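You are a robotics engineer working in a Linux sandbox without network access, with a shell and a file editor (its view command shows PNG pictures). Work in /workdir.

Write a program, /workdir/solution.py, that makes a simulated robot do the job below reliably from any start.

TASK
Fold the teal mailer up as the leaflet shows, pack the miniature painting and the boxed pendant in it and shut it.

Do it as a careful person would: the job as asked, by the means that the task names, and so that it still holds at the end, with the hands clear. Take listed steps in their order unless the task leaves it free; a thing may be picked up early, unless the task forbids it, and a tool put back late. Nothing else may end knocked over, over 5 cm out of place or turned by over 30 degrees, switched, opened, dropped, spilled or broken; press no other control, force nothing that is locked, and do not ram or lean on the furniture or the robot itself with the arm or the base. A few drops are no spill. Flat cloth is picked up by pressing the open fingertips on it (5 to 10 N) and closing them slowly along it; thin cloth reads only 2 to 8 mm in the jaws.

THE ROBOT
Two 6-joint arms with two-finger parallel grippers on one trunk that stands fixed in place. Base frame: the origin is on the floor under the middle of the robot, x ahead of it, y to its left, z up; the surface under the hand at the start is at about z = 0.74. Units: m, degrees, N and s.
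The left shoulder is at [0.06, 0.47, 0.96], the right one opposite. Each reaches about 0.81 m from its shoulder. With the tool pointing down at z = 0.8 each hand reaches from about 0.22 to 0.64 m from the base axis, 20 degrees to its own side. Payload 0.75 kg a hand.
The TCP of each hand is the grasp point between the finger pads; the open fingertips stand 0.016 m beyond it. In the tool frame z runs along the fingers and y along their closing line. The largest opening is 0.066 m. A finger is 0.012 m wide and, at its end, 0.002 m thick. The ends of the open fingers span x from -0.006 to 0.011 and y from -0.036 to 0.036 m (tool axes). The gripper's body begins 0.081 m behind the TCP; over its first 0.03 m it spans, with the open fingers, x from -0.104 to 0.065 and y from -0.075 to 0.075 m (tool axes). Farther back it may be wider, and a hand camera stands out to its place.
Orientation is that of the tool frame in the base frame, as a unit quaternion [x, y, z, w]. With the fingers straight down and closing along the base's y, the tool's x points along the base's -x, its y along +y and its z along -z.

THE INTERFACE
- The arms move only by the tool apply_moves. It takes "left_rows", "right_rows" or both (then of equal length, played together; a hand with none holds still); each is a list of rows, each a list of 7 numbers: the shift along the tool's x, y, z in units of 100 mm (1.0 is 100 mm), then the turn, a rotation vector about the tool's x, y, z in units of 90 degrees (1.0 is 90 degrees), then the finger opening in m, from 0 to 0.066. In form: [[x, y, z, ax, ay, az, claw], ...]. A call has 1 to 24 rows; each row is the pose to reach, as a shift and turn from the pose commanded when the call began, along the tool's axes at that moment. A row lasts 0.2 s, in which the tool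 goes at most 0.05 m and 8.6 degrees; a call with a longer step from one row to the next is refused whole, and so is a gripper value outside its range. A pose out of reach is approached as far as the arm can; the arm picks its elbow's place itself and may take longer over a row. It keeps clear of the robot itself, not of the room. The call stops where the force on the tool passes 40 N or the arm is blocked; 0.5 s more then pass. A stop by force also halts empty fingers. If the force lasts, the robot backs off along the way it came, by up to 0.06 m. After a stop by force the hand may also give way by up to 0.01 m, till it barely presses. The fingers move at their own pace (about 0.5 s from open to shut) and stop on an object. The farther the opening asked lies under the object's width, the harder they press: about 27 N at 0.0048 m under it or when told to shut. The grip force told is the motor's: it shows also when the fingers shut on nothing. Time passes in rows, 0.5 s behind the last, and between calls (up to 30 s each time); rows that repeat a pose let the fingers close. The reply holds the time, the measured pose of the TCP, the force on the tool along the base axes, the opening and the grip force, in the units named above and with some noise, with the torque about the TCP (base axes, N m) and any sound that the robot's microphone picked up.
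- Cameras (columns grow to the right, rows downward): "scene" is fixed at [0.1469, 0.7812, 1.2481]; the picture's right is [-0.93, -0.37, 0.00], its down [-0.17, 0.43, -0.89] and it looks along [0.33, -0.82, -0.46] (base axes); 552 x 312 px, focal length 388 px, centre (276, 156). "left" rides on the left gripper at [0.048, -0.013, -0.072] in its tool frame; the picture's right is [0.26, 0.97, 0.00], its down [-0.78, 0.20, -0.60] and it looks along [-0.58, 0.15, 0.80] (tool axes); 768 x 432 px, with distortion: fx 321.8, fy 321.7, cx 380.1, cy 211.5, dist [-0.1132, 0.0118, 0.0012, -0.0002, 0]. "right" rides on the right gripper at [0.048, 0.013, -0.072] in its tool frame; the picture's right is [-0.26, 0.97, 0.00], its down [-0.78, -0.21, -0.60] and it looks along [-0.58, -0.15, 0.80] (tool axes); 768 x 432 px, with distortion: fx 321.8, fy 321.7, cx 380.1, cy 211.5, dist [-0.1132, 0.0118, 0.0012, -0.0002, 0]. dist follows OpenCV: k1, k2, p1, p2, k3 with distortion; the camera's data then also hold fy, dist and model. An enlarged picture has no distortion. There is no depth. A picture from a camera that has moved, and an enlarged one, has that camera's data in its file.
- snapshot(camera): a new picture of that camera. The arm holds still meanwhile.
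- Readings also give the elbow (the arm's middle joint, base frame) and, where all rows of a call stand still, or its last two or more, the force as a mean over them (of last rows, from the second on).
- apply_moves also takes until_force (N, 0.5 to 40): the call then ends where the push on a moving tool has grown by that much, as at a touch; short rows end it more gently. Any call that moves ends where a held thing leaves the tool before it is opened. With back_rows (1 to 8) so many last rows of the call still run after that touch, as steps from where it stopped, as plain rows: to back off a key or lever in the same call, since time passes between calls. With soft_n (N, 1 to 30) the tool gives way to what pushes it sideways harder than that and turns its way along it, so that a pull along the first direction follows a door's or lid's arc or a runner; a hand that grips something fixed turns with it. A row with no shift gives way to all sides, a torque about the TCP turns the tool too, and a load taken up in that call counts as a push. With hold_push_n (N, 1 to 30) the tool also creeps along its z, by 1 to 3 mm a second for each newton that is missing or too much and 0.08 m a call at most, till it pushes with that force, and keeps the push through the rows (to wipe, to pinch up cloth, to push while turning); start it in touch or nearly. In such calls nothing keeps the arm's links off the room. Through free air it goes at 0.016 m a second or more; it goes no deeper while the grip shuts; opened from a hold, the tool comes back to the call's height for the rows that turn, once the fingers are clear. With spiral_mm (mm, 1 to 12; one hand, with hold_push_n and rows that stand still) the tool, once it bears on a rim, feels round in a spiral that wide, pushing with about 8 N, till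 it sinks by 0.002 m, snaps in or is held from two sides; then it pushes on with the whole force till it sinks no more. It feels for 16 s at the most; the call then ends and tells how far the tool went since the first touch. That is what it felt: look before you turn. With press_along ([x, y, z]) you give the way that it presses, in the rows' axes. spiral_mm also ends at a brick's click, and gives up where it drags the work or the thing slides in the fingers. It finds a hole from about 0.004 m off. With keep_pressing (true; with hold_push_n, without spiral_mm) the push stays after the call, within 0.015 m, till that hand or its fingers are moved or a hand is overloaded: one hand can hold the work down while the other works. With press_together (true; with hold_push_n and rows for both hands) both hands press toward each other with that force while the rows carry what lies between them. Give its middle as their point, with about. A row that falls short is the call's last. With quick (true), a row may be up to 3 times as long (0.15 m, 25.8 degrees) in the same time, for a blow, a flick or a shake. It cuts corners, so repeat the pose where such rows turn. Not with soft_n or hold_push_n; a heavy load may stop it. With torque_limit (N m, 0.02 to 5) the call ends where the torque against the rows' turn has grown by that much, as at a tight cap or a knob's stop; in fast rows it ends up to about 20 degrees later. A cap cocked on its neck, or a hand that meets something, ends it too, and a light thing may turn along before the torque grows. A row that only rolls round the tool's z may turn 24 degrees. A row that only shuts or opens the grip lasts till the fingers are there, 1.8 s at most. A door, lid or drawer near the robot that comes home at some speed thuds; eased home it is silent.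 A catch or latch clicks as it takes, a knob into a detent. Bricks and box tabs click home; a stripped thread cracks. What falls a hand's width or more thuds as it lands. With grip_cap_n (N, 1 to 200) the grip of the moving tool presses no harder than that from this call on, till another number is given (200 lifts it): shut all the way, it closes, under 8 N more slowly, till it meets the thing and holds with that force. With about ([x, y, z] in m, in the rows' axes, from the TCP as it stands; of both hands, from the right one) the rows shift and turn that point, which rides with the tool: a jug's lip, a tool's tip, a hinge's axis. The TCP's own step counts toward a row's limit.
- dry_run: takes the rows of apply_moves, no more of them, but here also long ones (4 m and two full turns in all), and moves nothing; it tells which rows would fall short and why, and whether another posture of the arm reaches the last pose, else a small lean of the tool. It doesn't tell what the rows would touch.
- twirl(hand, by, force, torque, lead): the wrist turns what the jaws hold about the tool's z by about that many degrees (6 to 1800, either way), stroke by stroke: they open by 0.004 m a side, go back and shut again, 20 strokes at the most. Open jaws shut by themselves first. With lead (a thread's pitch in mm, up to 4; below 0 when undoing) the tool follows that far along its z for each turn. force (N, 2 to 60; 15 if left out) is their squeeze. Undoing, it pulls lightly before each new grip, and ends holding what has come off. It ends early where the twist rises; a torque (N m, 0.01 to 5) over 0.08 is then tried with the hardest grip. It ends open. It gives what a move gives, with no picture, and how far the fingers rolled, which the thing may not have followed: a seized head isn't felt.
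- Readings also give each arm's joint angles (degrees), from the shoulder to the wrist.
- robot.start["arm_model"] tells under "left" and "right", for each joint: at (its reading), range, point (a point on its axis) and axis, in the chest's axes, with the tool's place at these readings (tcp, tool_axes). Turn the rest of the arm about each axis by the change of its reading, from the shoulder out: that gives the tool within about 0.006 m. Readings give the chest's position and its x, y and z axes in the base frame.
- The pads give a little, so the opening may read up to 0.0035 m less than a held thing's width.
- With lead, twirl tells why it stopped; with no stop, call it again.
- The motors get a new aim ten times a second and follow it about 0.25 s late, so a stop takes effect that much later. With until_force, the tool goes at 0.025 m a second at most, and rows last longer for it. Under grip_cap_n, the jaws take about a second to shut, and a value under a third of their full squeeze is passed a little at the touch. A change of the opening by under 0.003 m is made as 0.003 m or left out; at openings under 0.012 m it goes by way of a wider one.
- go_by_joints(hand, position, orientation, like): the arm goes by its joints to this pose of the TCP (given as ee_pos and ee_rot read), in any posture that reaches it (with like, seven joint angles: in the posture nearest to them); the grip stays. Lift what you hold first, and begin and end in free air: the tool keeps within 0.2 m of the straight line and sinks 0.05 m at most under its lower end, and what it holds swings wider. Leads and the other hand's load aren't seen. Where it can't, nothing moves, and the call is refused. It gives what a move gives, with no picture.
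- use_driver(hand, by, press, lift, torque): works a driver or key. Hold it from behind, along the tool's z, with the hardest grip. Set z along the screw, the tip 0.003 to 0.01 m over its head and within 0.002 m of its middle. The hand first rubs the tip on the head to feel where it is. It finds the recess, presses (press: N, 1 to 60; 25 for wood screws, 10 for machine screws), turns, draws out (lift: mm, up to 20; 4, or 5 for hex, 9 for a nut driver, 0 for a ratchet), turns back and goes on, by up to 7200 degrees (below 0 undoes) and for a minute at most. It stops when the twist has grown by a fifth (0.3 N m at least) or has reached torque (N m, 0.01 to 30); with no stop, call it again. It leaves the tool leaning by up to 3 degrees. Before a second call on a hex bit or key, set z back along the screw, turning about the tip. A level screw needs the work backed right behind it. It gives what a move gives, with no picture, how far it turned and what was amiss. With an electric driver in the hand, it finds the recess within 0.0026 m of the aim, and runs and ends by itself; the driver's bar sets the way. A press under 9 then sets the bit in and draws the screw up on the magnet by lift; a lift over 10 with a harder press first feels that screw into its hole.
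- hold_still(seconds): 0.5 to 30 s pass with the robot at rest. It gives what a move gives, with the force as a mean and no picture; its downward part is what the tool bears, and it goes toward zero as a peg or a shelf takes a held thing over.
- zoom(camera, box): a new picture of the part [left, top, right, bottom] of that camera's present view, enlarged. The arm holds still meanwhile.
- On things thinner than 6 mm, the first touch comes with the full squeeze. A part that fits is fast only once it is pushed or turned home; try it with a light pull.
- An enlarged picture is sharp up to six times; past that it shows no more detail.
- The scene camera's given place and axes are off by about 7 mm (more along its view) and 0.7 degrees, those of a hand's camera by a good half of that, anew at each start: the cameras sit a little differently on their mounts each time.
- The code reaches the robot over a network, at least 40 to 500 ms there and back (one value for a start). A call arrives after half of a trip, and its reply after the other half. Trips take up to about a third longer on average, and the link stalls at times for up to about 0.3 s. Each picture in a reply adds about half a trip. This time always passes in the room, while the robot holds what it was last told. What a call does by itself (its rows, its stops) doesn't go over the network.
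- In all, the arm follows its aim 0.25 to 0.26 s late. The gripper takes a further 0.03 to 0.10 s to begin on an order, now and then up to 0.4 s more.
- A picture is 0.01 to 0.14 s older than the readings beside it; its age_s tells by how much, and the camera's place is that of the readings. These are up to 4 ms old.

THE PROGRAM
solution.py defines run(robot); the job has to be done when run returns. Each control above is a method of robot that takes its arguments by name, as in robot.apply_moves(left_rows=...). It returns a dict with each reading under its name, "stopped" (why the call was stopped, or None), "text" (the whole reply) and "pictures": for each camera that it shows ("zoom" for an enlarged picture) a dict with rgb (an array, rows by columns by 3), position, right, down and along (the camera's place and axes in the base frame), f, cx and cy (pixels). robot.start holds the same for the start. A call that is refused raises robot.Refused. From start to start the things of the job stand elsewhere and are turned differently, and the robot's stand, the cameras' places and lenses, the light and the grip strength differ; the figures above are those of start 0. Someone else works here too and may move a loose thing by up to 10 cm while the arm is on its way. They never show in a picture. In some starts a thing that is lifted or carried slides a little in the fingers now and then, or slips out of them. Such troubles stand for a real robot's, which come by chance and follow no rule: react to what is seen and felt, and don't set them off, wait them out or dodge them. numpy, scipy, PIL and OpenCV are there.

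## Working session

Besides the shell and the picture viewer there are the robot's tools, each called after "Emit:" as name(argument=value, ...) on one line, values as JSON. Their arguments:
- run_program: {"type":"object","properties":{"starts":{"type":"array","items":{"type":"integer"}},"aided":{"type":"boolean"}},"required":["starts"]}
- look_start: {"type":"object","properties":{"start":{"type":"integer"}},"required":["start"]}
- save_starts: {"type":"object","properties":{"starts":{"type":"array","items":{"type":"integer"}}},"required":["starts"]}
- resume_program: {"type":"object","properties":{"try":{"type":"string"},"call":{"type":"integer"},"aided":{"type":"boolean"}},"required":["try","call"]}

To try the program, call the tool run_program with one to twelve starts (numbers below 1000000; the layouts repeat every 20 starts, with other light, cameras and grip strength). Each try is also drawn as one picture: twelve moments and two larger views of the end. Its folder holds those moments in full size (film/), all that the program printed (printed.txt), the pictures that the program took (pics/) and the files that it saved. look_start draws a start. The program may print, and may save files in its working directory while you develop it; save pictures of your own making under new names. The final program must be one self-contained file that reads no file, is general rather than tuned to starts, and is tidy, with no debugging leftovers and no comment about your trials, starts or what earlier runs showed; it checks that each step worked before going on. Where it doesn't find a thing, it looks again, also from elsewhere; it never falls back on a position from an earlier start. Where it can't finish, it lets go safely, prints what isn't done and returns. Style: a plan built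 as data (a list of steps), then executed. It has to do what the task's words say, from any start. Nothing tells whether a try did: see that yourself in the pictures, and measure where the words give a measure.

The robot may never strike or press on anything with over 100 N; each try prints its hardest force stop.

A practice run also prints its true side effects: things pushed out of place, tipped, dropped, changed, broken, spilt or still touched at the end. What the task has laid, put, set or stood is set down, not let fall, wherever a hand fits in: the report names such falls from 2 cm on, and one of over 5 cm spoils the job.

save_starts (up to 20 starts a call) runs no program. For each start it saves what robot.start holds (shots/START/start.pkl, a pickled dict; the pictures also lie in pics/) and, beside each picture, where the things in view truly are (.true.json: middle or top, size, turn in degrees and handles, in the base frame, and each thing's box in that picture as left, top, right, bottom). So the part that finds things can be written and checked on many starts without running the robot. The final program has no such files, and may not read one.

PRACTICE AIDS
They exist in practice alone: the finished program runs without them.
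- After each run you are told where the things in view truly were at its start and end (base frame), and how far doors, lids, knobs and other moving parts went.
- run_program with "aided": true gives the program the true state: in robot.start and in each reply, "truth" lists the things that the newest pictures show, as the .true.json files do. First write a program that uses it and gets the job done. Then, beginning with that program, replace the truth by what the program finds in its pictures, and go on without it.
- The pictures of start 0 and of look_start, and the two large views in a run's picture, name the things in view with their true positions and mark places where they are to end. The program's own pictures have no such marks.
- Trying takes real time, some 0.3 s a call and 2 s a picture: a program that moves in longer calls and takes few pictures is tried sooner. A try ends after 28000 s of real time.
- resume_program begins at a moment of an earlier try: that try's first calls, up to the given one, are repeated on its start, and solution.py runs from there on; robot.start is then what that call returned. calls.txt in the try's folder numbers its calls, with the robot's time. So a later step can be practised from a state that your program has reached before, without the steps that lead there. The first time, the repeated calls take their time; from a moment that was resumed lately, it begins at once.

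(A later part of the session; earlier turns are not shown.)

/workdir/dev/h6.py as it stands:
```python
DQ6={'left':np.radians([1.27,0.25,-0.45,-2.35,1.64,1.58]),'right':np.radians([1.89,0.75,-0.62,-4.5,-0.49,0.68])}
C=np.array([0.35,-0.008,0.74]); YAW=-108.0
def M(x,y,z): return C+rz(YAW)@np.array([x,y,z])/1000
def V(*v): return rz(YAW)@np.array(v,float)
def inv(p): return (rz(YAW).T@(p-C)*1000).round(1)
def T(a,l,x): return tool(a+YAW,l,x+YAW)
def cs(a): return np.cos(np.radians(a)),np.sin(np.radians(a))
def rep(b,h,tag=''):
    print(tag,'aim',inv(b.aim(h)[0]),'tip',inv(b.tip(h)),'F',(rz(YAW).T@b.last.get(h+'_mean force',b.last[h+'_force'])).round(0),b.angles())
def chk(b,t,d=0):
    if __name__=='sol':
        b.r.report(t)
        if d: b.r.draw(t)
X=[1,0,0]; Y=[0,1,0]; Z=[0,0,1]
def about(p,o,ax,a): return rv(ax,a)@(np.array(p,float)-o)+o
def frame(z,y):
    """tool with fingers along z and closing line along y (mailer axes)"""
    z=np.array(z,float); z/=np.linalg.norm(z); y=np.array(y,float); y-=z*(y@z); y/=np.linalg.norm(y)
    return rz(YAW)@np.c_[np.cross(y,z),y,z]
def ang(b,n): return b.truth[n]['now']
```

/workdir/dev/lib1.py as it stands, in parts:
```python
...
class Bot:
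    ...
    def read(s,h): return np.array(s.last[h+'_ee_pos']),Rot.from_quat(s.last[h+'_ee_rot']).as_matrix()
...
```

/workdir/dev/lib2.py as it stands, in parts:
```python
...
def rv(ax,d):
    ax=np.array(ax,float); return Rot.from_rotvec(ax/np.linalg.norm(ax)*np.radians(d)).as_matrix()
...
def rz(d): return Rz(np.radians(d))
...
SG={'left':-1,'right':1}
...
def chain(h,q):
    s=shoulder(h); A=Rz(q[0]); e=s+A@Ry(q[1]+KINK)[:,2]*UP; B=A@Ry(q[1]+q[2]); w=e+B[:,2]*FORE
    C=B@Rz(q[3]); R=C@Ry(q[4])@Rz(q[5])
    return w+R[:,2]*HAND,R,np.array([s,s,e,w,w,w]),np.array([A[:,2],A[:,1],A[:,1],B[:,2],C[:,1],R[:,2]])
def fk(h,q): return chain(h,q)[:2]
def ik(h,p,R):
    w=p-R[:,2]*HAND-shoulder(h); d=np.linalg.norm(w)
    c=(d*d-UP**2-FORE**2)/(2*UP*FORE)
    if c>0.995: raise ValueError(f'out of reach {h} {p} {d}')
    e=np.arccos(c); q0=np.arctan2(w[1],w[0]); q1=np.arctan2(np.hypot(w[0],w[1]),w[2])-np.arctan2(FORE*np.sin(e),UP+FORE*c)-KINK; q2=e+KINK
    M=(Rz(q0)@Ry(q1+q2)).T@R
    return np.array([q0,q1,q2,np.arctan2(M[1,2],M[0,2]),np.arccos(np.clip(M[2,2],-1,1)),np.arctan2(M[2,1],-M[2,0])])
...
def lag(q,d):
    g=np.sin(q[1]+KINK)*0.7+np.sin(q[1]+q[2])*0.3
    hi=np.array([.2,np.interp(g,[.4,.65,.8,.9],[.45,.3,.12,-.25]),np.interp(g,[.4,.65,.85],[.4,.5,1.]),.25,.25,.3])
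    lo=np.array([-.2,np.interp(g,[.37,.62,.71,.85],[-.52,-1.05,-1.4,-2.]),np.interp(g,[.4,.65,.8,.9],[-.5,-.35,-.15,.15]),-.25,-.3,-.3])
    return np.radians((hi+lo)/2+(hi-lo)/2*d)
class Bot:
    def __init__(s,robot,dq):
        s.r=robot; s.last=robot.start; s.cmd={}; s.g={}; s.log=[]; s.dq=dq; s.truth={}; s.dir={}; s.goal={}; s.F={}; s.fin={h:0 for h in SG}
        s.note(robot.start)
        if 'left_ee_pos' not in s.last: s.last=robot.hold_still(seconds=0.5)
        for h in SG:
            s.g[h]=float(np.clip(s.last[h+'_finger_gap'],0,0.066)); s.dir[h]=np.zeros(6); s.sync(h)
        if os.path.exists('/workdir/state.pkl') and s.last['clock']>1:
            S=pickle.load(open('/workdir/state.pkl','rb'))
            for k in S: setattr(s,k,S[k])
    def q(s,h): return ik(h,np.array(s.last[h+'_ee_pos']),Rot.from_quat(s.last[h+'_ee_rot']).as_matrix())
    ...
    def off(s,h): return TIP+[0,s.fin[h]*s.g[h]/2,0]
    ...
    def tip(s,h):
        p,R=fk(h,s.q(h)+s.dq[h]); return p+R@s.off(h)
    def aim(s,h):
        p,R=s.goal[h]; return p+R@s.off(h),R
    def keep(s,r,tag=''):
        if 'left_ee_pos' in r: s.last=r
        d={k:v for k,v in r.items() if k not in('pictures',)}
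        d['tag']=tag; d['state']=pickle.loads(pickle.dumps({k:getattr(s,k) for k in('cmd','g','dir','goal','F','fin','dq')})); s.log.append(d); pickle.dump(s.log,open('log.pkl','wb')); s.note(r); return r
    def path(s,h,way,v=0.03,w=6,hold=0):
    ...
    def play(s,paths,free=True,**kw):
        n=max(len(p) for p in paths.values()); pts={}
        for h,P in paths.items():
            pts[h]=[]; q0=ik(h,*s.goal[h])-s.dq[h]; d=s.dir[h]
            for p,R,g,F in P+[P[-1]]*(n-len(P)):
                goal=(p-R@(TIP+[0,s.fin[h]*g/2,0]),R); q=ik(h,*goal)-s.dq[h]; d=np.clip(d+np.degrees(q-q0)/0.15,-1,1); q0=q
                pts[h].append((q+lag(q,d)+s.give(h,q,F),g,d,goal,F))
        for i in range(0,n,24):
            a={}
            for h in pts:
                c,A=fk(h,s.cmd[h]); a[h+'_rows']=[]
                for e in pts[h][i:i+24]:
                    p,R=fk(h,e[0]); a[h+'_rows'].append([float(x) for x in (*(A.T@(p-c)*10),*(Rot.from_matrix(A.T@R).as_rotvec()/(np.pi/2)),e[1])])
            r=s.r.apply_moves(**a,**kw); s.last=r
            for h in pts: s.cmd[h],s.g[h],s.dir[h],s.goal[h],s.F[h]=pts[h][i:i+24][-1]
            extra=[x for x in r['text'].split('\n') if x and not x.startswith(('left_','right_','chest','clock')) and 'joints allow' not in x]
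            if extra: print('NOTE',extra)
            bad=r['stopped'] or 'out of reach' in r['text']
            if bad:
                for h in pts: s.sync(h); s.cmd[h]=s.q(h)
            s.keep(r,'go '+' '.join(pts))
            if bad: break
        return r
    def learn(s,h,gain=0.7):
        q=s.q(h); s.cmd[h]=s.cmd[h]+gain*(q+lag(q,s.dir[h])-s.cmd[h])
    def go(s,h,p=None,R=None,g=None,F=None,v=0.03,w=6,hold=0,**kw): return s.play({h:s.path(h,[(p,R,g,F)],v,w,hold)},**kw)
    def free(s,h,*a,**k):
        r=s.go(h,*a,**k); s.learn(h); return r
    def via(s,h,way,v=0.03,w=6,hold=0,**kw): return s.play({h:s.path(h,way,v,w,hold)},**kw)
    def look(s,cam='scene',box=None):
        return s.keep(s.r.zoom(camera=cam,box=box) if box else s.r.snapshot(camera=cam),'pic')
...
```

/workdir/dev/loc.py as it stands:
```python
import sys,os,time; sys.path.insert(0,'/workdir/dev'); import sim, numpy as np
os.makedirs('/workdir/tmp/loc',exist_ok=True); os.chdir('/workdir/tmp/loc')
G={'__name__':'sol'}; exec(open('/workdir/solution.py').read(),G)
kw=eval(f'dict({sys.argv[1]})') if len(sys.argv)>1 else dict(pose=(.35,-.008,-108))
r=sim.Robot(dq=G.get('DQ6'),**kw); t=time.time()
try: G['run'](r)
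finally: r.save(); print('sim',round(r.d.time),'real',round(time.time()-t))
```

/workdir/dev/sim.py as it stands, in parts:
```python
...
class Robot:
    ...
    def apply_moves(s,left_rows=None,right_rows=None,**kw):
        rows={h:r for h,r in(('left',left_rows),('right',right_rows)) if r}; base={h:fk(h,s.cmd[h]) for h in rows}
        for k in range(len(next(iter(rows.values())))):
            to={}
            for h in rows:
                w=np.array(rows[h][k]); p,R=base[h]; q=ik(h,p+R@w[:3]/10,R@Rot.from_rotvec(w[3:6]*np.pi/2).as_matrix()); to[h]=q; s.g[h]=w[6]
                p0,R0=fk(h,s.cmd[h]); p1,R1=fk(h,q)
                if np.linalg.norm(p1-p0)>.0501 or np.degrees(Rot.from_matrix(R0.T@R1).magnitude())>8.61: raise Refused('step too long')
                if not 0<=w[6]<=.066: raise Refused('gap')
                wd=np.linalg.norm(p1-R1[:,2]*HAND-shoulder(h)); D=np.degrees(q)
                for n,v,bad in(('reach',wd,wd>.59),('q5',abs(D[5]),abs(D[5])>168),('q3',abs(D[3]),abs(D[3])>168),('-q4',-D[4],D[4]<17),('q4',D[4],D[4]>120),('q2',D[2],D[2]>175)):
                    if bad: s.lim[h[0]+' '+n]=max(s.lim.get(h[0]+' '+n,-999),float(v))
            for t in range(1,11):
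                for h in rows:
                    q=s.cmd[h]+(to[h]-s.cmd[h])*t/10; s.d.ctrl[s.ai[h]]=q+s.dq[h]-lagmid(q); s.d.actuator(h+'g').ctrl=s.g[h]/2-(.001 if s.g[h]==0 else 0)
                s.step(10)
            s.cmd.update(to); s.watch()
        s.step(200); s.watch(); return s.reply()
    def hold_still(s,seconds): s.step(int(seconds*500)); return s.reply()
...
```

```bash
cd /workdir; cat >> dev/h6.py <<'E'
def upd(b):
    global C,YAW
    m=b.truth['teal mailer']; C=np.array([*m['centre'][:2],0.74]); YAW=m['yaw']
def setp(x,y,yaw):
    global C,YAW
    C=np.array([x,y,0.74]); YAW=yaw
def settle(b,h,tol=0.0008,n=3):
    for i in range(n):
        qg=ik(h,*b.goal[h])-b.dq[h]; q=b.q(h); e=qg-q; p,R,o,a=chain(h,q)
        if np.linalg.norm(b.aim(h)[0]-b.tip(h))<tol and np.abs(e).max()<np.radians(.6): break
        d=np.where(np.abs(e)>np.radians(.05),np.sign(e),b.dir[h]); c0,A=fk(h,b.cmd[h]); new=b.cmd[h]+e+0.8*(lag(q,d)-lag(q,b.dir[h])); p,R=fk(h,new)
        row=[float(x) for x in (*(A.T@(p-c0)*10),*(Rot.from_matrix(A.T@R).as_rotvec()/(np.pi/2)),b.g[h])]
        r=b.r.apply_moves(**{h+'_rows':[row]}); b.dir[h]=d; b.cmd[h]=qg+lag(q,d); b.keep(r,'settle')
        print('   settle',np.degrees(e).round(2),'->',np.degrees(qg-b.q(h)).round(2),((b.aim(h)[0]-b.tip(h))*1000).round(1))
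E
cat > dev/e16.py <<'E'
def run(robot):
    b=Bot(robot,DQ6); H=np.array([0,51.6,1.5])
    b.free('right',M(150,110,170),T(0,0,0))
    b.free('left',M(10,-5,80),T(180,25,0)); chk(b,'to')
    b.free('left',M(10,-5,15)); settle(b,'left')
    b.go('left',M(10,-5,3),v=0.005)
    b.go('left',F=[0,0,-15],hold=1); rep(b,'left'); chk(b,'hold')
    setp(.34,.02,-90)
    b.go('left',M(10,-5,3),T(180,25,0),F=[0,0,-15],v=.008,w=3,hold=1); rep(b,'left'); chk(b,'drag'); b.look(); upd(b)
    b.go('left',F=[0,0,-22])
    n=np.array([0,1,0.]); E=np.array([102,107.5,0]); pu=np.array([.25,.97,0])
    R=T(90,4.5,0); b.fin['right']=int(np.sign(R[:,1]@V(*n)))
    b.free('right',M(*(E+4*n+[0,0,30])),R)
    b.free('right',M(*(E+4*n+[0,0,7]))); settle(b,'right'); rep(b,'right'); b.look('right')
    b.go('right',M(*(E+4*n)),F=[0,0,-4]); rep(b,'right')
    b.go('right',M(*E),F=V(*(-4*pu))+[0,0,-3],v=0.003)
    b.go('right',M(*E),F=V(*(-12*pu))); rep(b,'right'); chk(b,'edge',1)
    def P(a,f=12): return M(*about(E,H,X,a)),T(270,max(a*0.3-4.5,-4.5),0),None,V(*(rv(X,a)@(-f*pu)))
    for a in range(10,61,10):
        b.via('right',[P(a-5),P(a)],v=0.004); rep(b,'right',a); chk(b,a,a in(60,))
        if ang(b,'back wall')<a-25: break
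    b.look('right'); b.look()
    b.go('right',M(*about(E+4*n,H,X,60)),v=.01,hold=1); rep(b,'right')
    b.go('right',b.aim('right')[0]+V(.02,-.01,0.06),v=.01); rep(b,'right'); chk(b,'off',1)
    b.look('right'); b.look(); b.keep(robot.hold_still(seconds=3)); rep(b,'right')
E
rm -f state.pkl; cat dev/lib2.py dev/h6.py dev/e16.py > solution.py; python3 dev/loc.py
```

```text
    to touch [] near [] 
   settle [ 0.14 -0.12 -0.21  0.02  0.01 -0.01] -> [-0.19  0.25 -0.03  0.02  0.01 -0.01] [-2.  -0.3 -2.3]
   settle [-0.19  0.25 -0.03  0.02  0.01 -0.01] -> [-0.01 -0.23  0.02  0.02  0.01 -0.01] [ 0.3 -0.5  2.1]
   settle [-0.01 -0.23  0.02  0.02  0.01 -0.01] -> [-0.01  0.23  0.02  0.02  0.01 -0.01] [-0.7  0.8 -2.4]
 aim [10. -5.  3.] tip [10.6 -4.6  5.4] F [-4. -4. 22.] [0.3507, -0.0099, 0.7415] y-107.9 t0 
    hold touch ['l:base'] near [] 
 aim [10. -5.  3.] tip [12.7 -4.6  5.5] F [ 5.  3. 13.] [0.3416, 0.0054, 0.7415] y-104.8 t0 
    drag touch ['l:base'] near [] 
   settle [-0.11 -0.08  0.01  0.    0.    0.11] -> [ 0.14  0.24 -0.01 -0.01  0.    0.11] [-1.4  0.2 -2.1]
   settle [ 0.14  0.24 -0.01 -0.01  0.    0.11] -> [ 0.03 -0.22 -0.01 -0.01  0.01  0.01] [0.4 0.8 2. ]
   settle [ 0.03 -0.22 -0.01 -0.01  0.01  0.01] -> [ 0.01  0.22 -0.01 -0.01  0.01 -0.  ] [-0.6 -0.5 -1.9]
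 aim [102.  111.5   7. ] tip [101.4 111.9   8.9] F [0. 0. 0.] [0.3415, 0.0055, 0.7415] y-104.9 t0 
 aim [102.  111.5   0. ] tip [103.  111.2   0.2] F [ 4. -2. 19.] [0.3415, 0.0055, 0.7415] y-104.9 t0 
 aim [102.  107.5   0. ] tip [102.2 104.8   0.2] F [ 4. 10. -0.] [0.3406, 0.0065, 0.7415] y-105.2 t0 
    edge touch ['l:base', 'r:table', 'r:right back ear'] near [] 
10 aim [102.  106.9   9.7] tip [103.5 102.4   7.3] F [ 3. 10. -0.] [0.3392, 0.0066, 0.7414] y-105.7 t0 bw=6 rbe=4
    10 touch ['l:base', 'r:right back ear'] near [] 
20 aim [102.  104.6  19.2] tip [104.5 100.   14.9] F [ 3. 10. -0.] [0.3385, 0.0063, 0.7414] y-105.9 t0 bw=14 rbe=9
    20 touch ['l:base', 'r:right back ear'] near ['left cam|right d405 19'] 
30 aim [102.  100.8  28.2] tip [105.5  96.6  22.1] F [ 3. 10. -0.] [0.3378, 0.006, 0.7415] y-106.3 t0 bw=20 rbe=13
    30 touch ['l:base', 'r:right back ear'] near ['left cam|right d405 12'] 
40 aim [102.   95.4  36.3] tip [105.8  92.3  29.9] F [2. 9. 1.] [0.3376, 0.0058, 0.7414] y-106.4 t0 bw=29 rbe=13
    40 touch ['l:base', 'r:right back ear'] near ['left cam|right d405 0'] 
50 aim [102.   88.7  43.4] tip [109.5  85.6  33.2] F [ 1.  8. -0.] [0.3365, 0.0055, 0.7414] y-107.0 t0 bw=12
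    50 touch ['l:base', 'r:right back ear'] near ['left cam|right d405 -0'] 
 aim [102.   82.8  52.6] tip [102.4  81.   52.7] F [0. 0. 0.] [0.3365, 0.0054, 0.7415] y-107.0 t0 bw=12
 aim [122.   72.8 112.6] tip [122.4  72.7 112.3] F [0. 0. 0.] [0.3366, 0.0054, 0.7415] y-107.0 t0 bw=12
    off touch ['l:base'] near ['left cam|right d405 0'] 
 aim [122.   72.8 112.6] tip [122.5  72.7 112.3] F [0. 0. 0.] [0.3365, 0.0054, 0.7415] y-107.0 t0 bw=12
sim 31 real 4
```

```bash
cd /workdir; python3 - <<'E'
s=open('dev/lib2.py').read()
s=s.replace("s.fin={h:0 for h in SG}\n","s.fin={h:0 for h in SG}; s.sq={h:0 for h in SG}\n")
s=s.replace("/(np.pi/2)),e[1])])","/(np.pi/2)),max(0,e[1]-s.sq[h]))])")
s=s.replace("'fin','dq')","'fin','dq','sq')")
open('dev/lib2.py','w').write(s)
s=open('dev/h6.py').read()
s=s.replace("new=b.cmd[h]+e+0.8*(","new=b.cmd[h]+e+0.5*(").replace("b.dir[h]=d; b.cmd[h]=qg+lag(q,d);","b.dir[h]=(d+b.dir[h])/2; b.cmd[h]=qg+lag(q,b.dir[h]);").replace("tol=0.0008","tol=0.0012")
s=s.replace("'F',(rz","'g',round(b.last[h+'_finger_gap']*1000,1),round(b.last[h+'_grasp_force']),'rot',(rz(YAW).T@np.degrees(Rot.from_matrix(fk(h,b.q(h)+b.dq[h])[1]@b.goal[h][1].T).as_rotvec())).round(1),'F',(rz")
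open('dev/h6.py','w').write(s)
s=open('dev/sim.py').read()
s=s.replace("        rows={h:r for h,r in(('left',left_rows)","        for h,r in(('left',left_rows),('right',right_rows)):\n            if r and 'grip_cap_n' in kw: s.m.actuator(h+'g').forcerange[0]=-2*min(27,kw['grip_cap_n'])\n        rows={h:r for h,r in(('left',left_rows)")
open('dev/sim.py','w').write(s)
E
cat > dev/e17.py <<'E'
def run(robot):
    b=Bot(robot,DQ6)
    b.free('right',M(170,110,170),T(0,0,0))
    b.free('left',M(0,0,80),T(180,0,180)); chk(b,'to')
    b.free('left',M(0,0,12)); settle(b,'left')
    b.go('left',M(0,0,3),v=0.005)
    b.go('left',F=[0,0,-18],hold=1); rep(b,'left'); chk(b,'hold')
    setp(.34,.02,-90)
    b.go('left',M(0,0,3),T(180,0,180),F=[0,0,-18],v=.008,w=3,hold=1); rep(b,'left'); chk(b,'drag'); b.look(); upd(b)
    b.go('left',b.aim('left')[0]+[0,0,.03]); b.free('left',M(-220,0,170)); b.look(); upd(b)
    h='right'; P=np.array([103,46.5,3.]); R=T(90,2.2,0); b.fin[h]=-int(np.sign(R[:,1]@V(*Y)))
    b.free(h,M(*(P+[0,0,40])),R)
    b.free(h,M(*(P+[0,0,8]))); settle(b,h); rep(b,h); b.look(h)
    b.go(h,M(*P),v=.004); b.go(h,F=[0,0,-18],hold=1); rep(b,h)
    b.sq[h]=.010; b.go(h,g=0.061,F=[0,0,-18],hold=6,grip_cap_n=10); rep(b,h); chk(b,'grip',1); b.look(h)
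    for a in range(5,56,10):
        b.go(h,R=T(270,a,0),F=[0,0,-18],w=2.5); rep(b,h,a); chk(b,a,a in(55,))
        if ang(b,'back wall')<a-25: break
    b.look('right'); b.look()
    b.sq[h]=0; b.go(h,g=.066,F=[0,0,-18],hold=3); rep(b,h)
    b.go(h,b.aim(h)[0]-b.aim(h)[1][:,2]*.04,v=.01); rep(b,'right'); chk(b,'off',1)
    b.look('right'); b.look(); b.keep(robot.hold_still(seconds=3)); rep(b,'right')
E
cat dev/lib2.py dev/h6.py dev/e17.py > solution.py; python3 dev/loc.py
```

```text
    to touch [] near [] 
   settle [ 0.1  -0.12 -0.05  0.02  0.02 -0.01] -> [ 0.03 -0.12 -0.05 -0.    0.02 -0.01] [ 0.6 -0.4  1.4]
   settle [ 0.03 -0.12 -0.05 -0.    0.02 -0.01] -> [ 0.01  0.13 -0.05 -0.    0.02 -0.01] [-0.1  0.3 -1. ]
 aim [0. 0. 3.] tip [-0.1 -0.2  2.9] g 66.0 0 rot [-0.  0. -0.] F [-1. -2. 19.] [0.35, -0.008, 0.7415] y-108.0 t0 
    hold touch ['l:base'] near [] 
 aim [0. 0. 3.] tip [0.1 2.9 2.9] g 65.9 0 rot [ 0.2 -0.4  0.4] F [ 3.  2. 11.] [0.3396, 0.0087, 0.7415] y-108.3 t0 
    drag touch ['l:base'] near [] 
   settle [-0.15 -0.09 -0.16  0.01  0.01 -0.2 ] -> [ 0.08 -0.09 -0.16 -0.01  0.01  0.1 ] [0.5 1.5 1.4]
   settle [ 0.08 -0.09 -0.16 -0.01  0.01  0.1 ] -> [ 0.08  0.2   0.07 -0.01  0.01  0.1 ] [-1.3 -0.5 -1.9]
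   settle [ 0.08  0.2   0.07 -0.01  0.01  0.1 ] -> [ 0.08  0.2   0.07 -0.01  0.01  0.1 ] [-1.3 -0.5 -2. ]
 aim [103.   46.5  11. ] tip [102.1  47.6  13. ] g 66.0 0 rot [0.1 0.3 0. ] F [0. 0. 0.] [0.339, 0.0097, 0.7415] y-108.4 t0 
 aim [103.   46.5   3. ] tip [103.2  47.2   2.7] g 66.1 0 rot [-0. -0. -0.] F [ 1. -0. 19.] [0.3389, 0.0097, 0.7416] y-108.4 t0 
 aim [103.   46.5   3. ] tip [102.7  49.1   2.5] g 59.9 10 rot [ 0.2  0.2 -0.5] F [-1.  2. 17.] [0.3403, 0.0093, 0.7416] y-107.8 t0 
    grip touch ['r:right outer wall', 'r:right back ear'] near [] 
5 aim [103.   46.5   3. ] tip [103.1  50.9   2.7] g 59.4 10 rot [ 0.4  0.2 -0.5] F [-2.  2. 12.] [0.341, 0.0082, 0.7415] y-107.3 t0 bw=7 rbe=6
    5 touch ['r:right back ear', 'r:right outer wall'] near [] 
15 aim [103.   46.5   3. ] tip [104.2  53.5   2.6] g 55.4 10 rot [ 0.4  0.2 -0.6] F [-3.  4.  9.] [0.3408, 0.0069, 0.7416] y-107.0 t0 bw=15 rbe=11
    15 touch ['r:right back ear', 'r:right outer wall'] near [] 
25 aim [103.   46.5   3. ] tip [106.1  54.7   1.7] g 52.1 6 rot [ 0.   0.1 -1.1] F [-2.  4.  8.] [0.3395, 0.0055, 0.7415] y-106.8 t0 bw=23 rbe=12
    25 touch ['r:right back ear', 'r:right outer wall'] near [] 
35 aim [103.   46.5   3. ] tip [106.4  55.    1.3] g 52.0 5 rot [ 0.2 -0.1 -1.2] F [-1.  3. 14.] [0.3391, 0.0051, 0.7415] y-106.7 t0 bw=32 rbe=12
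    35 touch ['r:right back ear', 'r:right outer wall'] near [] 
45 aim [103.   46.5   3. ] tip [106.3  55.5   0.9] g 51.9 5 rot [ 0.1 -0.  -1.2] F [-2.  3. 13.] [0.3392, 0.005, 0.7415] y-106.6 t0 bw=42 rbe=13
    45 touch ['r:right back ear', 'r:right outer wall'] near [] 
55 aim [103.   46.5   3. ] tip [106.9  55.9   0.6] g 51.9 5 rot [-0.  -0.  -1.4] F [ 0.  3. 14.] [0.3391, 0.0045, 0.7415] y-106.6 t0 bw=51 rbe=13
    55 touch ['r:right back ear', 'r:right outer wall'] near ['right rail|right front ear 17', 'right rail|front wall 17', 'right rail|right outer wall 17', 'right rail|base 17', 'right rail|table 20'] 
 aim [103.   46.5   3. ] tip [106.   56.3   3.9] g 64.9 0 rot [ 0.2 -0.1 -1.4] F [ 1.  2. 13.] [0.3389, 0.0063, 0.7417] y-107.3 t0 bw=30
 aim [103.   13.7  25.9] tip [101.8  14.5  29.2] g 66.0 0 rot [0.2 0.4 0. ] F [0. 0. 0.] [0.3287, 0.0138, 0.7416] y-113.4 t0 bw=31
    off touch ['r:right outer wall', 'r:right back ear'] near ['right rail|right outer wall 5', 'right rail|base 6', 'right rail|front wall 6', 'right rail|right front ear 6'] 
 aim [103.   13.7  25.9] tip [101.8  14.5  29.2] g 66.0 0 rot [0.2 0.4 0. ] F [0. 0. 0.] [0.3287, 0.0138, 0.7416] y-113.4 t0 bw=31
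sim 36 real 4
```

```bash
cd /workdir; sed -i 's/grip_cap_n=10/grip_cap_n=8/; /h,M(\*P),v=.004/,$ s/-18/-22/g' dev/e17.py; cat dev/lib2.py dev/h6.py dev/e17.py > solution.py; grep -c 22 dev/e17.py
```

```text
5
```

Emit:
run_program(starts=[6], aided=true)

```text
start 6: the program ran to its end; ended at 42 s after 34 calls; force stops 0; side effects: none; picture: runs/020_start6/film.png
truly, at the start (base frame, m): teal mailer middle [0.35, -0.008, 0.741], turned -108.0 degrees; miniature painting middle [0.365, 0.304, 0.748], turned -84.0 degrees; teal mailer inside top [0.354, -0.009, 0.743], turned -108.0 degrees; boxed pendant middle [0.338, -0.267, 0.749], turned -91.0 degrees; teal mailer right wall top middle [0.303, -0.152, 0.741], turned to -0.0 degrees (shut 90.0, open 0.0); teal mailer right outer wall middle [0.314, -0.12, 0.741], turned to -0.0 degrees (shut 90.0, open 0.0); teal mailer right inner wall middle [0.293, -0.182, 0.741], turned to -0.0 degrees (shut 90.0, open 0.0); teal mailer right back ear middle [0.392, -0.135, 0.741], turned to 0.0 degrees (shut 90.0, open 0.0); teal mailer right front ear middle [0.241, -0.085, 0.741], turned to -0.0 degrees (shut 90.0, open 0.0); teal mailer right lid wing middle [0.472, -0.152, 0.741], turned to 0.0 degrees (shut 90.0, open 0.0); teal mailer back wall middle [0.428, -0.034, 0.741], turned to -0.0 degrees (shut 90.0, open 0.0); teal mailer left front ear middle [0.308, 0.119, 0.741], turned to -0.0 degrees (shut 90.0, open 0.0); teal mailer front wall middle [0.274, 0.017, 0.741], turned to 0.0 degrees (shut 90.0, open 0.0); teal mailer left wall top middle [0.398, 0.135, 0.741], turned to -0.0 degrees (shut 90.0, open 0.0); teal mailer left inner wall middle [0.408, 0.165, 0.741],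 turned to -0.0 degrees (shut 90.0, open 0.0); teal mailer left outer wall middle [0.387, 0.104, 0.741], turned to -0.0 degrees (shut 90.0, open 0.0)
truly, at the end (base frame, m): teal mailer middle [0.339, 0.006, 0.742], turned -106.0 degrees; miniature painting middle [0.365, 0.304, 0.748], turned -84.0 degrees; teal mailer inside top [0.343, 0.004, 0.743], turned -106.0 degrees; boxed pendant middle [0.338, -0.267, 0.749], turned -91.0 degrees; teal mailer right back ear middle [0.385, -0.12, 0.742], turned to 0.5 degrees (shut 90.0, open 0.0); teal mailer right outer wall middle [0.306, -0.108, 0.742], turned to -0.0 degrees (shut 90.0, open 0.0); teal mailer right wall top middle [0.297, -0.139, 0.742], turned to 0.4 degrees (shut 90.0, open 0.0); teal mailer right inner wall middle [0.287, -0.17, 0.742], turned to -0.0 degrees (shut 90.0, open 0.0); teal mailer back wall middle [0.417, -0.017, 0.742], turned to 0.0 degrees (shut 90.0, open 0.0); teal mailer right lid wing middle [0.465, -0.134, 0.742], turned to 0.1 degrees (shut 90.0, open 0.0); teal mailer right front ear middle [0.233, -0.075, 0.742], turned to 0.3 degrees (shut 90.0, open 0.0); teal mailer lid middle [0.493, -0.04, 0.742], turned to 0.0 degrees (shut 90.0, open 0.0); teal mailer front wall middle [0.262, 0.029, 0.742], turned to 0.2 degrees (shut 90.0, open 0.0); teal mailer left inner wall middle [0.391, 0.181, 0.742], turned to -0.0 degrees (shut 90.0, open 0.0); teal mailer left wall top middle [0.382, 0.15, 0.742], turned to -0.0 degrees (shut 90.0, open 0.0); teal mailer left outer wall middle [0.373, 0.119, 0.742], turned to 0.0 degrees (shut 90.0, open 0.0)
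truly, parts that move: teal mailer right wall top turns from 90 (shut) to 0 (open) degrees: -0 at the start, -0 to 0.4 on the way, 0.4 at the end; teal mailer right outer wall turns from 90 (shut) to 0 (open) degrees: -0 at the start, -0 to 0.2 on the way, -0 at the end; teal mailer right inner wall turns from 90 (shut) to 0 (open) degrees: -0 at the start, -0 to -0 on the way, -0 at the end; teal mailer right back ear turns from 90 (shut) to 0 (open) degrees: 0 at the start, 0 to 6.9 on the way, 0.5 at the end; teal mailer right front ear turns from 90 (shut) to 0 (open) degrees: -0 at the start, -0 to 0.3 on the way, 0.3 at the end; teal mailer right lid wing turns from 90 (shut) to 0 (open) degrees: 0 at the start, 0 to 0.1 on the way, 0.1 at the end; teal mailer back wall turns from 90 (shut) to 0 (open) degrees: -0 at the start, -0 to 6.4 on the way, 0 at the end; teal mailer left front ear turns from 90 (shut) to 0 (open) degrees: -0 at the start, -0 to -0 on the way, 0 at the end
   settle [ 0.07  0.49 -0.59 -0.33  0.12 -0.1 ] -> [ 0.05 -0.26 -0.13  0.48 -0.09  0.07] [ 2.9 -0.6  3.2]
   settle [ 0.05 -0.26 -0.13  0.48 -0.09  0.07] -> [ 0.02 -0.21  0.56 -0.07 -0.32  0.14] [-0.7  1.  -0.7]
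   settle [ 0.02 -0.21  0.56 -0.07 -0.32  0.14] -> [ 0.   -0.12 -0.25 -0.11  0.64  0.01] [-0.6  0.3  2.4]
 aim [0. 0. 3.] tip [ 0.3 -0.2  2.1] g 65.8 0 rot [-0.1 -0.1 -0.3] F [ -8. -10.  21.] [0.35, -0.008, 0.741] y-108.0 t0 
 aim [0. 0. 3.] tip [2.7 0.1 2. ] g 66.1 0 rot [-0.  -0.6 -0.6] F [13.  5.  7.] [0.342, 0.006, 0.741] y-106.0 t0 
   settle [-0.08  0.04 -0.29 -0.16 -0.01  0.05] -> [ 0.16 -0.12  0.04  0.04  0.13  0.18] [-1.3  0.8  0.9]
   settle [ 0.16 -0.12  0.04  0.04  0.13  0.18] -> [ 0.21 -0.22  0.24 -0.02 -0.54  0.13] [-0.4  2.   0.6]
   settle [ 0.21 -0.22  0.24 -0.02 -0.54  0.13] -> [-0.   -0.04  0.06  0.07  0.27  0.  ] [-1.1 -0.8  0.2]
 aim [103.   46.5  11. ] tip [102.   47.3  10.8] g 66.1 0 rot [0.2 0.2 0. ] F [-10.   5.  -4.] [0.341, 0.009, 0.742] y-106.0 t0 
 aim [103.   46.5   3. ] tip [103.5  46.4   1.5] g 66.1 0 rot [ 0.3 -0.3  0.3] F [ 6. -3. 25.] [0.341, 0.009, 0.742] y-106.0 t0 
 aim [103.   46.5   3. ] tip [103.6  46.5   1.8] g 61.2 9 rot [ 0.3 -0.3  0.7] F [-3.  2. 15.] [0.341, 0.009, 0.742] y-106.0 t0 
5 aim [103.   46.5   3. ] tip [103.5  46.5   2.1] g 61.2 8 rot [ 0.4 -0.2  0.7] F [-6.  3. 11.] [0.341, 0.009, 0.742] y-106.0 t0 bw=6 rbe=7
15 aim [103.   46.5   3. ] tip [102.9  43.2   1.3] g 52.2 0 rot [-0.1 -0.2  0.1] F [-6.  1. 10.] [0.342, 0.008, 0.742] y-106.0 t0 
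25 aim [103.   46.5   3. ] tip [102.4  43.1   0.9] g 51.8 0 rot [-0.5  0.  -0.2] F [-5.  1.  8.] [0.342, 0.008, 0.742] y-106.0 t0 
35 aim [103.   46.5   3. ] tip [102.3  42.9   0.3] g 50.8 0 rot [-0.2 -0.2  0. ] F [ 1. -2. 22.] [0.342, 0.008, 0.742] y-106.0 t0 
 aim [103.   46.5   3. ] tip [102.4  46.    2.5] g 64.4 0 rot [ 0.1 -0.2  0.1] F [ 1. -1. 17.] [0.342, 0.008, 0.742] y-106.0 t0 
 aim [103.   23.6  35.8] tip [103.   24.9  36.5] g 65.8 0 rot [ 0.3 -0.2  0. ] F [-6.  1. -5.] [0.339, 0.006, 0.742] y-106.0 t0 
 aim [103.   23.6  35.8] tip [102.8  24.4  37. ] g 65.8 0 rot [ 0.4 -0.1 -0. ] F [-7.  2. -5.] [0.339, 0.006, 0.742] y-106.0 t0
```

```bash
cd /workdir
cat >> dev/h6.py <<'E'
def hold(b,h,P,R,F=25):
    b.fin[h]=0; b.free(h,M(P[0],P[1],90),R,g=0.0); b.free(h,M(P[0],P[1],14)); b.go(h,M(P[0],P[1],3),v=0.005); b.go(h,F=[0,0,-F],hold=1); rep(b,h,'hold'); chk(b,'hold')
def catch(b,h,E,n,R,F,clear=5,pu=None):
    n=np.array(n,float); E=np.array(E,float); pu=n if pu is None else np.array(pu,float); b.fin[h]=int(np.sign(R[:,1]@V(*n)))
    b.free(h,M(*(E+clear*n+[0,0,40])),R,g=.066); b.free(h,M(*(E+clear*n+[0,0,7]))); rep(b,h,'above')
    b.go(h,M(*(E+clear*n)),F=[0,0,-4]); rep(b,h,'down')
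    b.go(h,M(*E),F=V(*(-4*pu))+[0,0,-3],v=0.003)
    b.go(h,M(*E),F=V(*(-F*pu))); rep(b,h,'caught'); chk(b,'edge',1)
E
cat > dev/e18.py <<'E'
def run(robot):
    b=Bot(robot,DQ6); h='right'
    b.free('right',M(150,-60,170),T(0,0,90)); b.free('right',R=T(0,0,180))
    hold(b,'left',(-25,5),T(170,42,0))
    H=np.array([0,-51.4,1.5]); E=np.array([35,-110.3,0]); pu=np.array([.17,-.98,0]); ax=[-1,0,0]
    R=rv(V(0,1,0),8)@T(270,4.5,180)
    catch(b,h,E,[0,-1,0],R,14,pu=pu)
    def P(a):
        e=about(E+[0,0,1.5],H,ax,a); f=np.interp(a,[0,30,50,65],[14,14,8,3]); o=np.interp(a,[0,45,75],[1.5,2,14])
        return M(*(e-[0,0,o])),None,np.interp(a,[0,50,80],[.066,.066,.02]),V(*(-f*pu))
    for a in range(10,81,10):
        b.via(h,[P(a-5),P(a)],v=0.004); rep(b,h,a); chk(b,a,a in(80,))
        if ang(b,'front wall')<a-25: return
    b.look(h); b.look()
    for top in(90,110,125):
        b.go(h,M(*about([35,-51.4-45,0],H,ax,top)),F=V(0,3,0),v=.005,hold=1); rep(b,h,top); chk(b,top,top==110)
        b.go(h,M(*about([35,-51.4-45,0],H,ax,top-30)),v=.005,hold=1); rep(b,h,'back')
        b.keep(robot.hold_still(seconds=3)); rep(b,h,'3s')
    b.look(h); b.look()
E
cat dev/lib2.py dev/h6.py dev/e18.py > solution.py; python3 dev/loc.py
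```

```text
hold aim [-25.   5.   3.] tip [-23.2   5.5   6.8] g -0.6 8 rot [ 0.1 -0.4 -0. ] F [-2. -3. 29.] [0.3506, -0.0094, 0.7414] y-107.9 t0 
    hold touch ['l:base'] near ['left d405|left wall top 0', 'left d405|left inner wall 7', 'left d405|table 10'] {'r q5': 179.89}
above aim [  35.  -115.3    7. ] tip [  36.2 -115.9    5.8] g 66.0 0 rot [ 0.1 -0.2  0.4] F [0. 0. 0.] [0.3506, -0.0094, 0.7414] y-107.9 t0 
sim 18 real 2Traceback (most recent call last):
  File "/workdir/dev/loc.py", line 6, in <module>
    try: G['run'](r)
         ~~~~~~~~^^^
  File "<string>", line 153, in run
  File "<string>", line 144, in catch
  File "<string>", line 94, in go
  File "<string>", line 82, in play
  File "/workdir/dev/sim.py", line 132, in apply_moves
    if np.linalg.norm(p1-p0)>.0501 or np.degrees(Rot.from_matrix(R0.T@R1).magnitude())>8.61: raise Refused('step too long')
                                                                                             ^^^^^^^^^^^^^^^^^^^^^^^^^^^^^^
sim.Refused: step too long
```

```bash
cd /workdir; python3 - <<'E'
s=open('dev/lib2.py').read()
s=s.replace("""    def free(s,h,*a,**k):
        r=s.go(h,*a,**k); s.learn(h); return r
""","""    def swing(s,h,p=None,R=None,g=None,v=0.035,w=7):
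        p0,R0=s.aim(h); p=p0 if p is None else p; R=R0 if R is None else R; g=s.g[h] if g is None else g
        qa,qb=ik(h,*s.goal[h]),ik(h,p-R@s.off(h),R)
        return s.path(h,[(p0+(p-p0)*t,fk(h,qa+(qb-qa)*t)[1],g) for t in np.linspace(0,1,2+int(max(np.degrees(np.abs(qb-qa)[[0,3,4,5]]).max()/(w-1),np.linalg.norm(p-p0)/v*1.1)))[1:]],v,w)
    def free(s,h,*a,**k):
        r=s.play({h:s.swing(h,*a,**k)}); s.learn(h); return r
""")
open('dev/lib2.py','w').write(s)
E
sed -i "s/b.free('right',M(150,-60,170),T(0,0,90)); b.free('right',R=T(0,0,180))/b.free('right',M(150,-60,170),T(0,0,180))/; s/T(170,42,0)/T(170,42,260)/" dev/e18.py
cat dev/lib2.py dev/h6.py dev/e18.py > solution.py; python3 dev/loc.py
```

```text
hold aim [-25.   5.   3.] tip [-23.9   4.5   3.7] g -0.9 6 rot [ 0.  -0.1 -0.1] F [-2. -2. 27.] [0.3501, -0.0083, 0.7415] y-108.0 t0 
    hold touch ['l:base'] near [] {'r q5': 168.61}
above aim [  35.  -115.3    7. ] tip [  35.8 -111.7    6.3] g 66.0 0 rot [ 0.  -0.1  0.3] F [0. 0. 0.] [0.3494, -0.008, 0.7414] y-108.8 t0 
sim 25 real 3Traceback (most recent call last):
  File "/workdir/dev/loc.py", line 6, in <module>
    try: G['run'](r)
         ~~~~~~~~^^^
  File "<string>", line 157, in run
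  File "<string>", line 148, in catch
  File "<string>", line 94, in go
  File "<string>", line 82, in play
  File "/workdir/dev/sim.py", line 132, in apply_moves
    if np.linalg.norm(p1-p0)>.0501 or np.degrees(Rot.from_matrix(R0.T@R1).magnitude())>8.61: raise Refused('step too long')
                                                                                             ^^^^^^^^^^^^^^^^^^^^^^^^^^^^^^
sim.Refused: step too long
```

```bash
cd /workdir; sed -i "s/M(150,-60,170),T(0,0,180)/M(150,-60,170),T(0,0,0)/; s/(-25,5)/(-20,15)/; s/\[35,/[50,/g; s/R=rv(V(0,1,0),8)@T(270,4.5,180)/R=T(270,4.5,0)/; s/pu=np.array(\[.17,-.98,0\])/pu=np.array([.22,-.975,0])/" dev/e18.py
cat dev/lib2.py dev/h6.py dev/e18.py > solution.py; python3 dev/loc.py
```

```text
hold aim [-20.  15.   3.] tip [-18.9  14.5   3.7] g -0.9 6 rot [ 0.  -0.1 -0.1] F [-2. -2. 27.] [0.3501, -0.0083, 0.7415] y-108.0 t0 
    hold touch ['l:base'] near [] 
above aim [  50.  -115.3    7. ] tip [  51.5 -115.8    5.4] g 66.0 0 rot [-0.  -0.3  0. ] F [0. 0. 0.] [0.3501, -0.0083, 0.7414] y-108.0 t0 
down aim [  50.  -115.3    0. ] tip [  52.  -115.7    0.2] g 65.9 0 rot [ 0.  -0.4  0.1] F [ 5. -0. 17.] [0.3501, -0.0083, 0.7414] y-108.0 t0 
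caught aim [  50.  -110.3    0. ] tip [  51.5 -107.7    0.2] g 67.2 7 rot [ 0.1 -0.1  0.3] F [  8. -14.  10.] [0.3517, -0.0082, 0.7414] y-107.6 t0 
    edge touch ['l:base', 'r:table', 'r:front wall'] near ['right rail|stand 11'] 
10 aim [  50.  -109.4   10.1] tip [  50.7 -104.    13.3] g 67.1 6 rot [ 0.2  0.2 -0.1] F [  4. -12.   0.] [0.354, -0.0074, 0.7414] y-107.2 t0 fw=13
    10 touch ['l:base', 'r:front wall'] near ['right rail|stand 19'] 
20 aim [  50.  -106.7   19.9] tip [  49.6 -100.4   24.9] g 67.1 6 rot [0.3 0.3 0.1] F [  6. -12.   2.] [0.3543, -0.0067, 0.7414] y-107.5 t0 fw=25
    20 touch ['l:base', 'r:front wall'] near [] 
30 aim [  50.  -102.4   29.1] tip [ 48.1 -93.3  37.2] g 67.0 6 rot [ 0.4  0.7 -0.2] F [  6. -12.   5.] [0.3545, -0.0059, 0.7414] y-107.8 t0 fw=40
    30 touch ['l:base', 'r:front wall'] near [] 
40 aim [ 50.  -96.5  37.4] tip [ 47.3 -85.2  46. ] g 66.7 4 rot [ 0.5  1.  -0.6] F [ 4. -8.  4.] [0.3547, -0.0054, 0.7414] y-107.9 t0 fw=51
    40 touch ['l:base', 'r:front wall'] near [] 
50 aim [ 50.  -89.3  42.6] tip [ 47.2 -80.2  49.9] g 66.5 3 rot [ 0.4  1.  -0.6] F [ 2. -6.  2.] [0.3547, -0.0053, 0.7414] y-107.9 t0 fw=58
    50 touch ['l:base', 'r:front wall'] near [] 
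60 aim [ 50.  -80.9  44.5] tip [ 46.9 -74.9  52. ] g 51.0 2 rot [ 0.2  1.  -0.6] F [ 1. -3. -0.] [0.3547, -0.0054, 0.7414] y-107.9 t0 fw=64
    60 touch ['l:base', 'r:front wall'] near [] 
70 aim [ 50.  -71.5  44.8] tip [ 46.6 -71.4  53.1] g 35.6 2 rot [-0.1  1.  -0.1] F [ 1. -3. -1.] [0.3547, -0.0054, 0.7414] y-107.9 t0 fw=67
    70 touch ['l:base', 'r:front wall'] near [] 
80 aim [ 50.  -61.6  45.5] tip [ 46.1 -65.7  53.8] g 20.4 2 rot [-0.2  1.   0.2] F [ 1. -4.  2.] [0.3547, -0.0055, 0.7414] y-107.9 t0 fw=73
    80 touch ['l:base', 'r:front wall'] near [] 
90 aim [ 50.  -52.9  46.5] tip [ 45.9 -55.7  54.2] g 20.3 2 rot [-0.2  1.   0.1] F [-0. -4.  3.] [0.3546, -0.0055, 0.7414] y-107.9 t0 fw=83
    90 touch ['l:base', 'r:front wall'] near ['left cam|front wall 18', 'left cam|left front ear 19'] 
back aim [ 50.  -75.2  39.7] tip [ 50.1 -75.8  39.6] g 20.0 0 rot [-0.3  0.  -0.3] F [0. 0. 0.] [0.3546, -0.0056, 0.7414] y-107.9 t0 fw=64
3s aim [ 50.  -75.2  39.7] tip [ 50.1 -75.8  39.6] g 20.0 0 rot [-0.3  0.  -0.3] F [0. 0. 0.] [0.3546, -0.0056, 0.7414] y-107.9 t0 fw=64
110 aim [ 50.  -37.4  44.3] tip [ 49.2 -42.3  44.5] g 20.4 2 rot [-0.4 -0.   0.2] F [ 1. -5.  1.] [0.3547, -0.0055, 0.7414] y-107.9 t0 fw=99
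    110 touch ['l:base', 'r:front wall'] near ['left cam|front wall 2', 'left cam|left front ear 4', 'left rail|right d405 19'] 
back aim [ 50.  -60.7  45.6] tip [ 49.4 -61.6  49.7] g 20.0 0 rot [-0.3  0.3 -0.3] F [0. 0. 0.] [0.3546, -0.0056, 0.7414] y-107.9 t0 fw=80
3s aim [ 50.  -60.7  45.6] tip [ 49.4 -61.6  49.7] g 20.0 0 rot [-0.3  0.3 -0.3] F [0. 0. 0.] [0.3546, -0.0056, 0.7414] y-107.9 t0 fw=80
125 aim [ 50.  -26.8  39.2] tip [ 46.8 -40.6  43.3] g 20.7 4 rot [-0.7  0.3  0.9] F [ 4. -8.  7.] [0.3549, -0.0049, 0.7414] y-108.1 t0 fw=101
    125 touch ['l:base', 'r:front wall'] near ['left cam|front wall -0', 'left cam|left front ear 3', 'left rail|right d405 17'] 
back aim [ 50.  -49.   46.5] tip [ 48.6 -52.6  50. ] g 20.1 0 rot [-0.5  0.5 -0.1] F [-0. -1. -1.] [0.3549, -0.0049, 0.7414] y-108.0 t0 fw=86
3s aim [ 50.  -49.   46.5] tip [ 48.6 -52.6  50.3] g 20.1 0 rot [-0.4  0.5 -0.1] F [-0. -1. -0.] [0.3549, -0.0049, 0.7414] y-108.1 t0 fw=86
sim 42 real 5
```

```bash
cd /workdir; sed -i "s/(-20,15),T(170,42,260)/(-25,35),T(170,33,260)/" dev/e18.py
cat dev/lib2.py dev/h6.py dev/e18.py > solution.py; python3 dev/loc.py | grep -v aim
```

```text
    hold touch ['l:base'] near [] 
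    edge touch ['l:base', 'r:table', 'r:front wall'] near ['right rail|stand 11'] 
    10 touch ['l:base', 'r:front wall'] near ['right rail|stand 20'] 
    20 touch ['l:base', 'r:front wall'] near [] 
    30 touch ['l:base', 'r:front wall'] near [] 
    40 touch ['l:base', 'r:front wall'] near [] 
    50 touch ['l:base', 'r:front wall'] near [] 
    60 touch ['l:base', 'r:front wall'] near [] 
    70 touch ['l:base', 'r:front wall'] near [] 
    80 touch ['l:base', 'r:front wall'] near [] 
    90 touch ['l:base', 'r:front wall'] near [] 
    110 touch ['l:base', 'r:front wall'] near [] 
    125 touch ['l:base', 'r:front wall'] near ['left cam|front wall 13', 'left cam|left front ear 17'] 
sim 42 real 5
```

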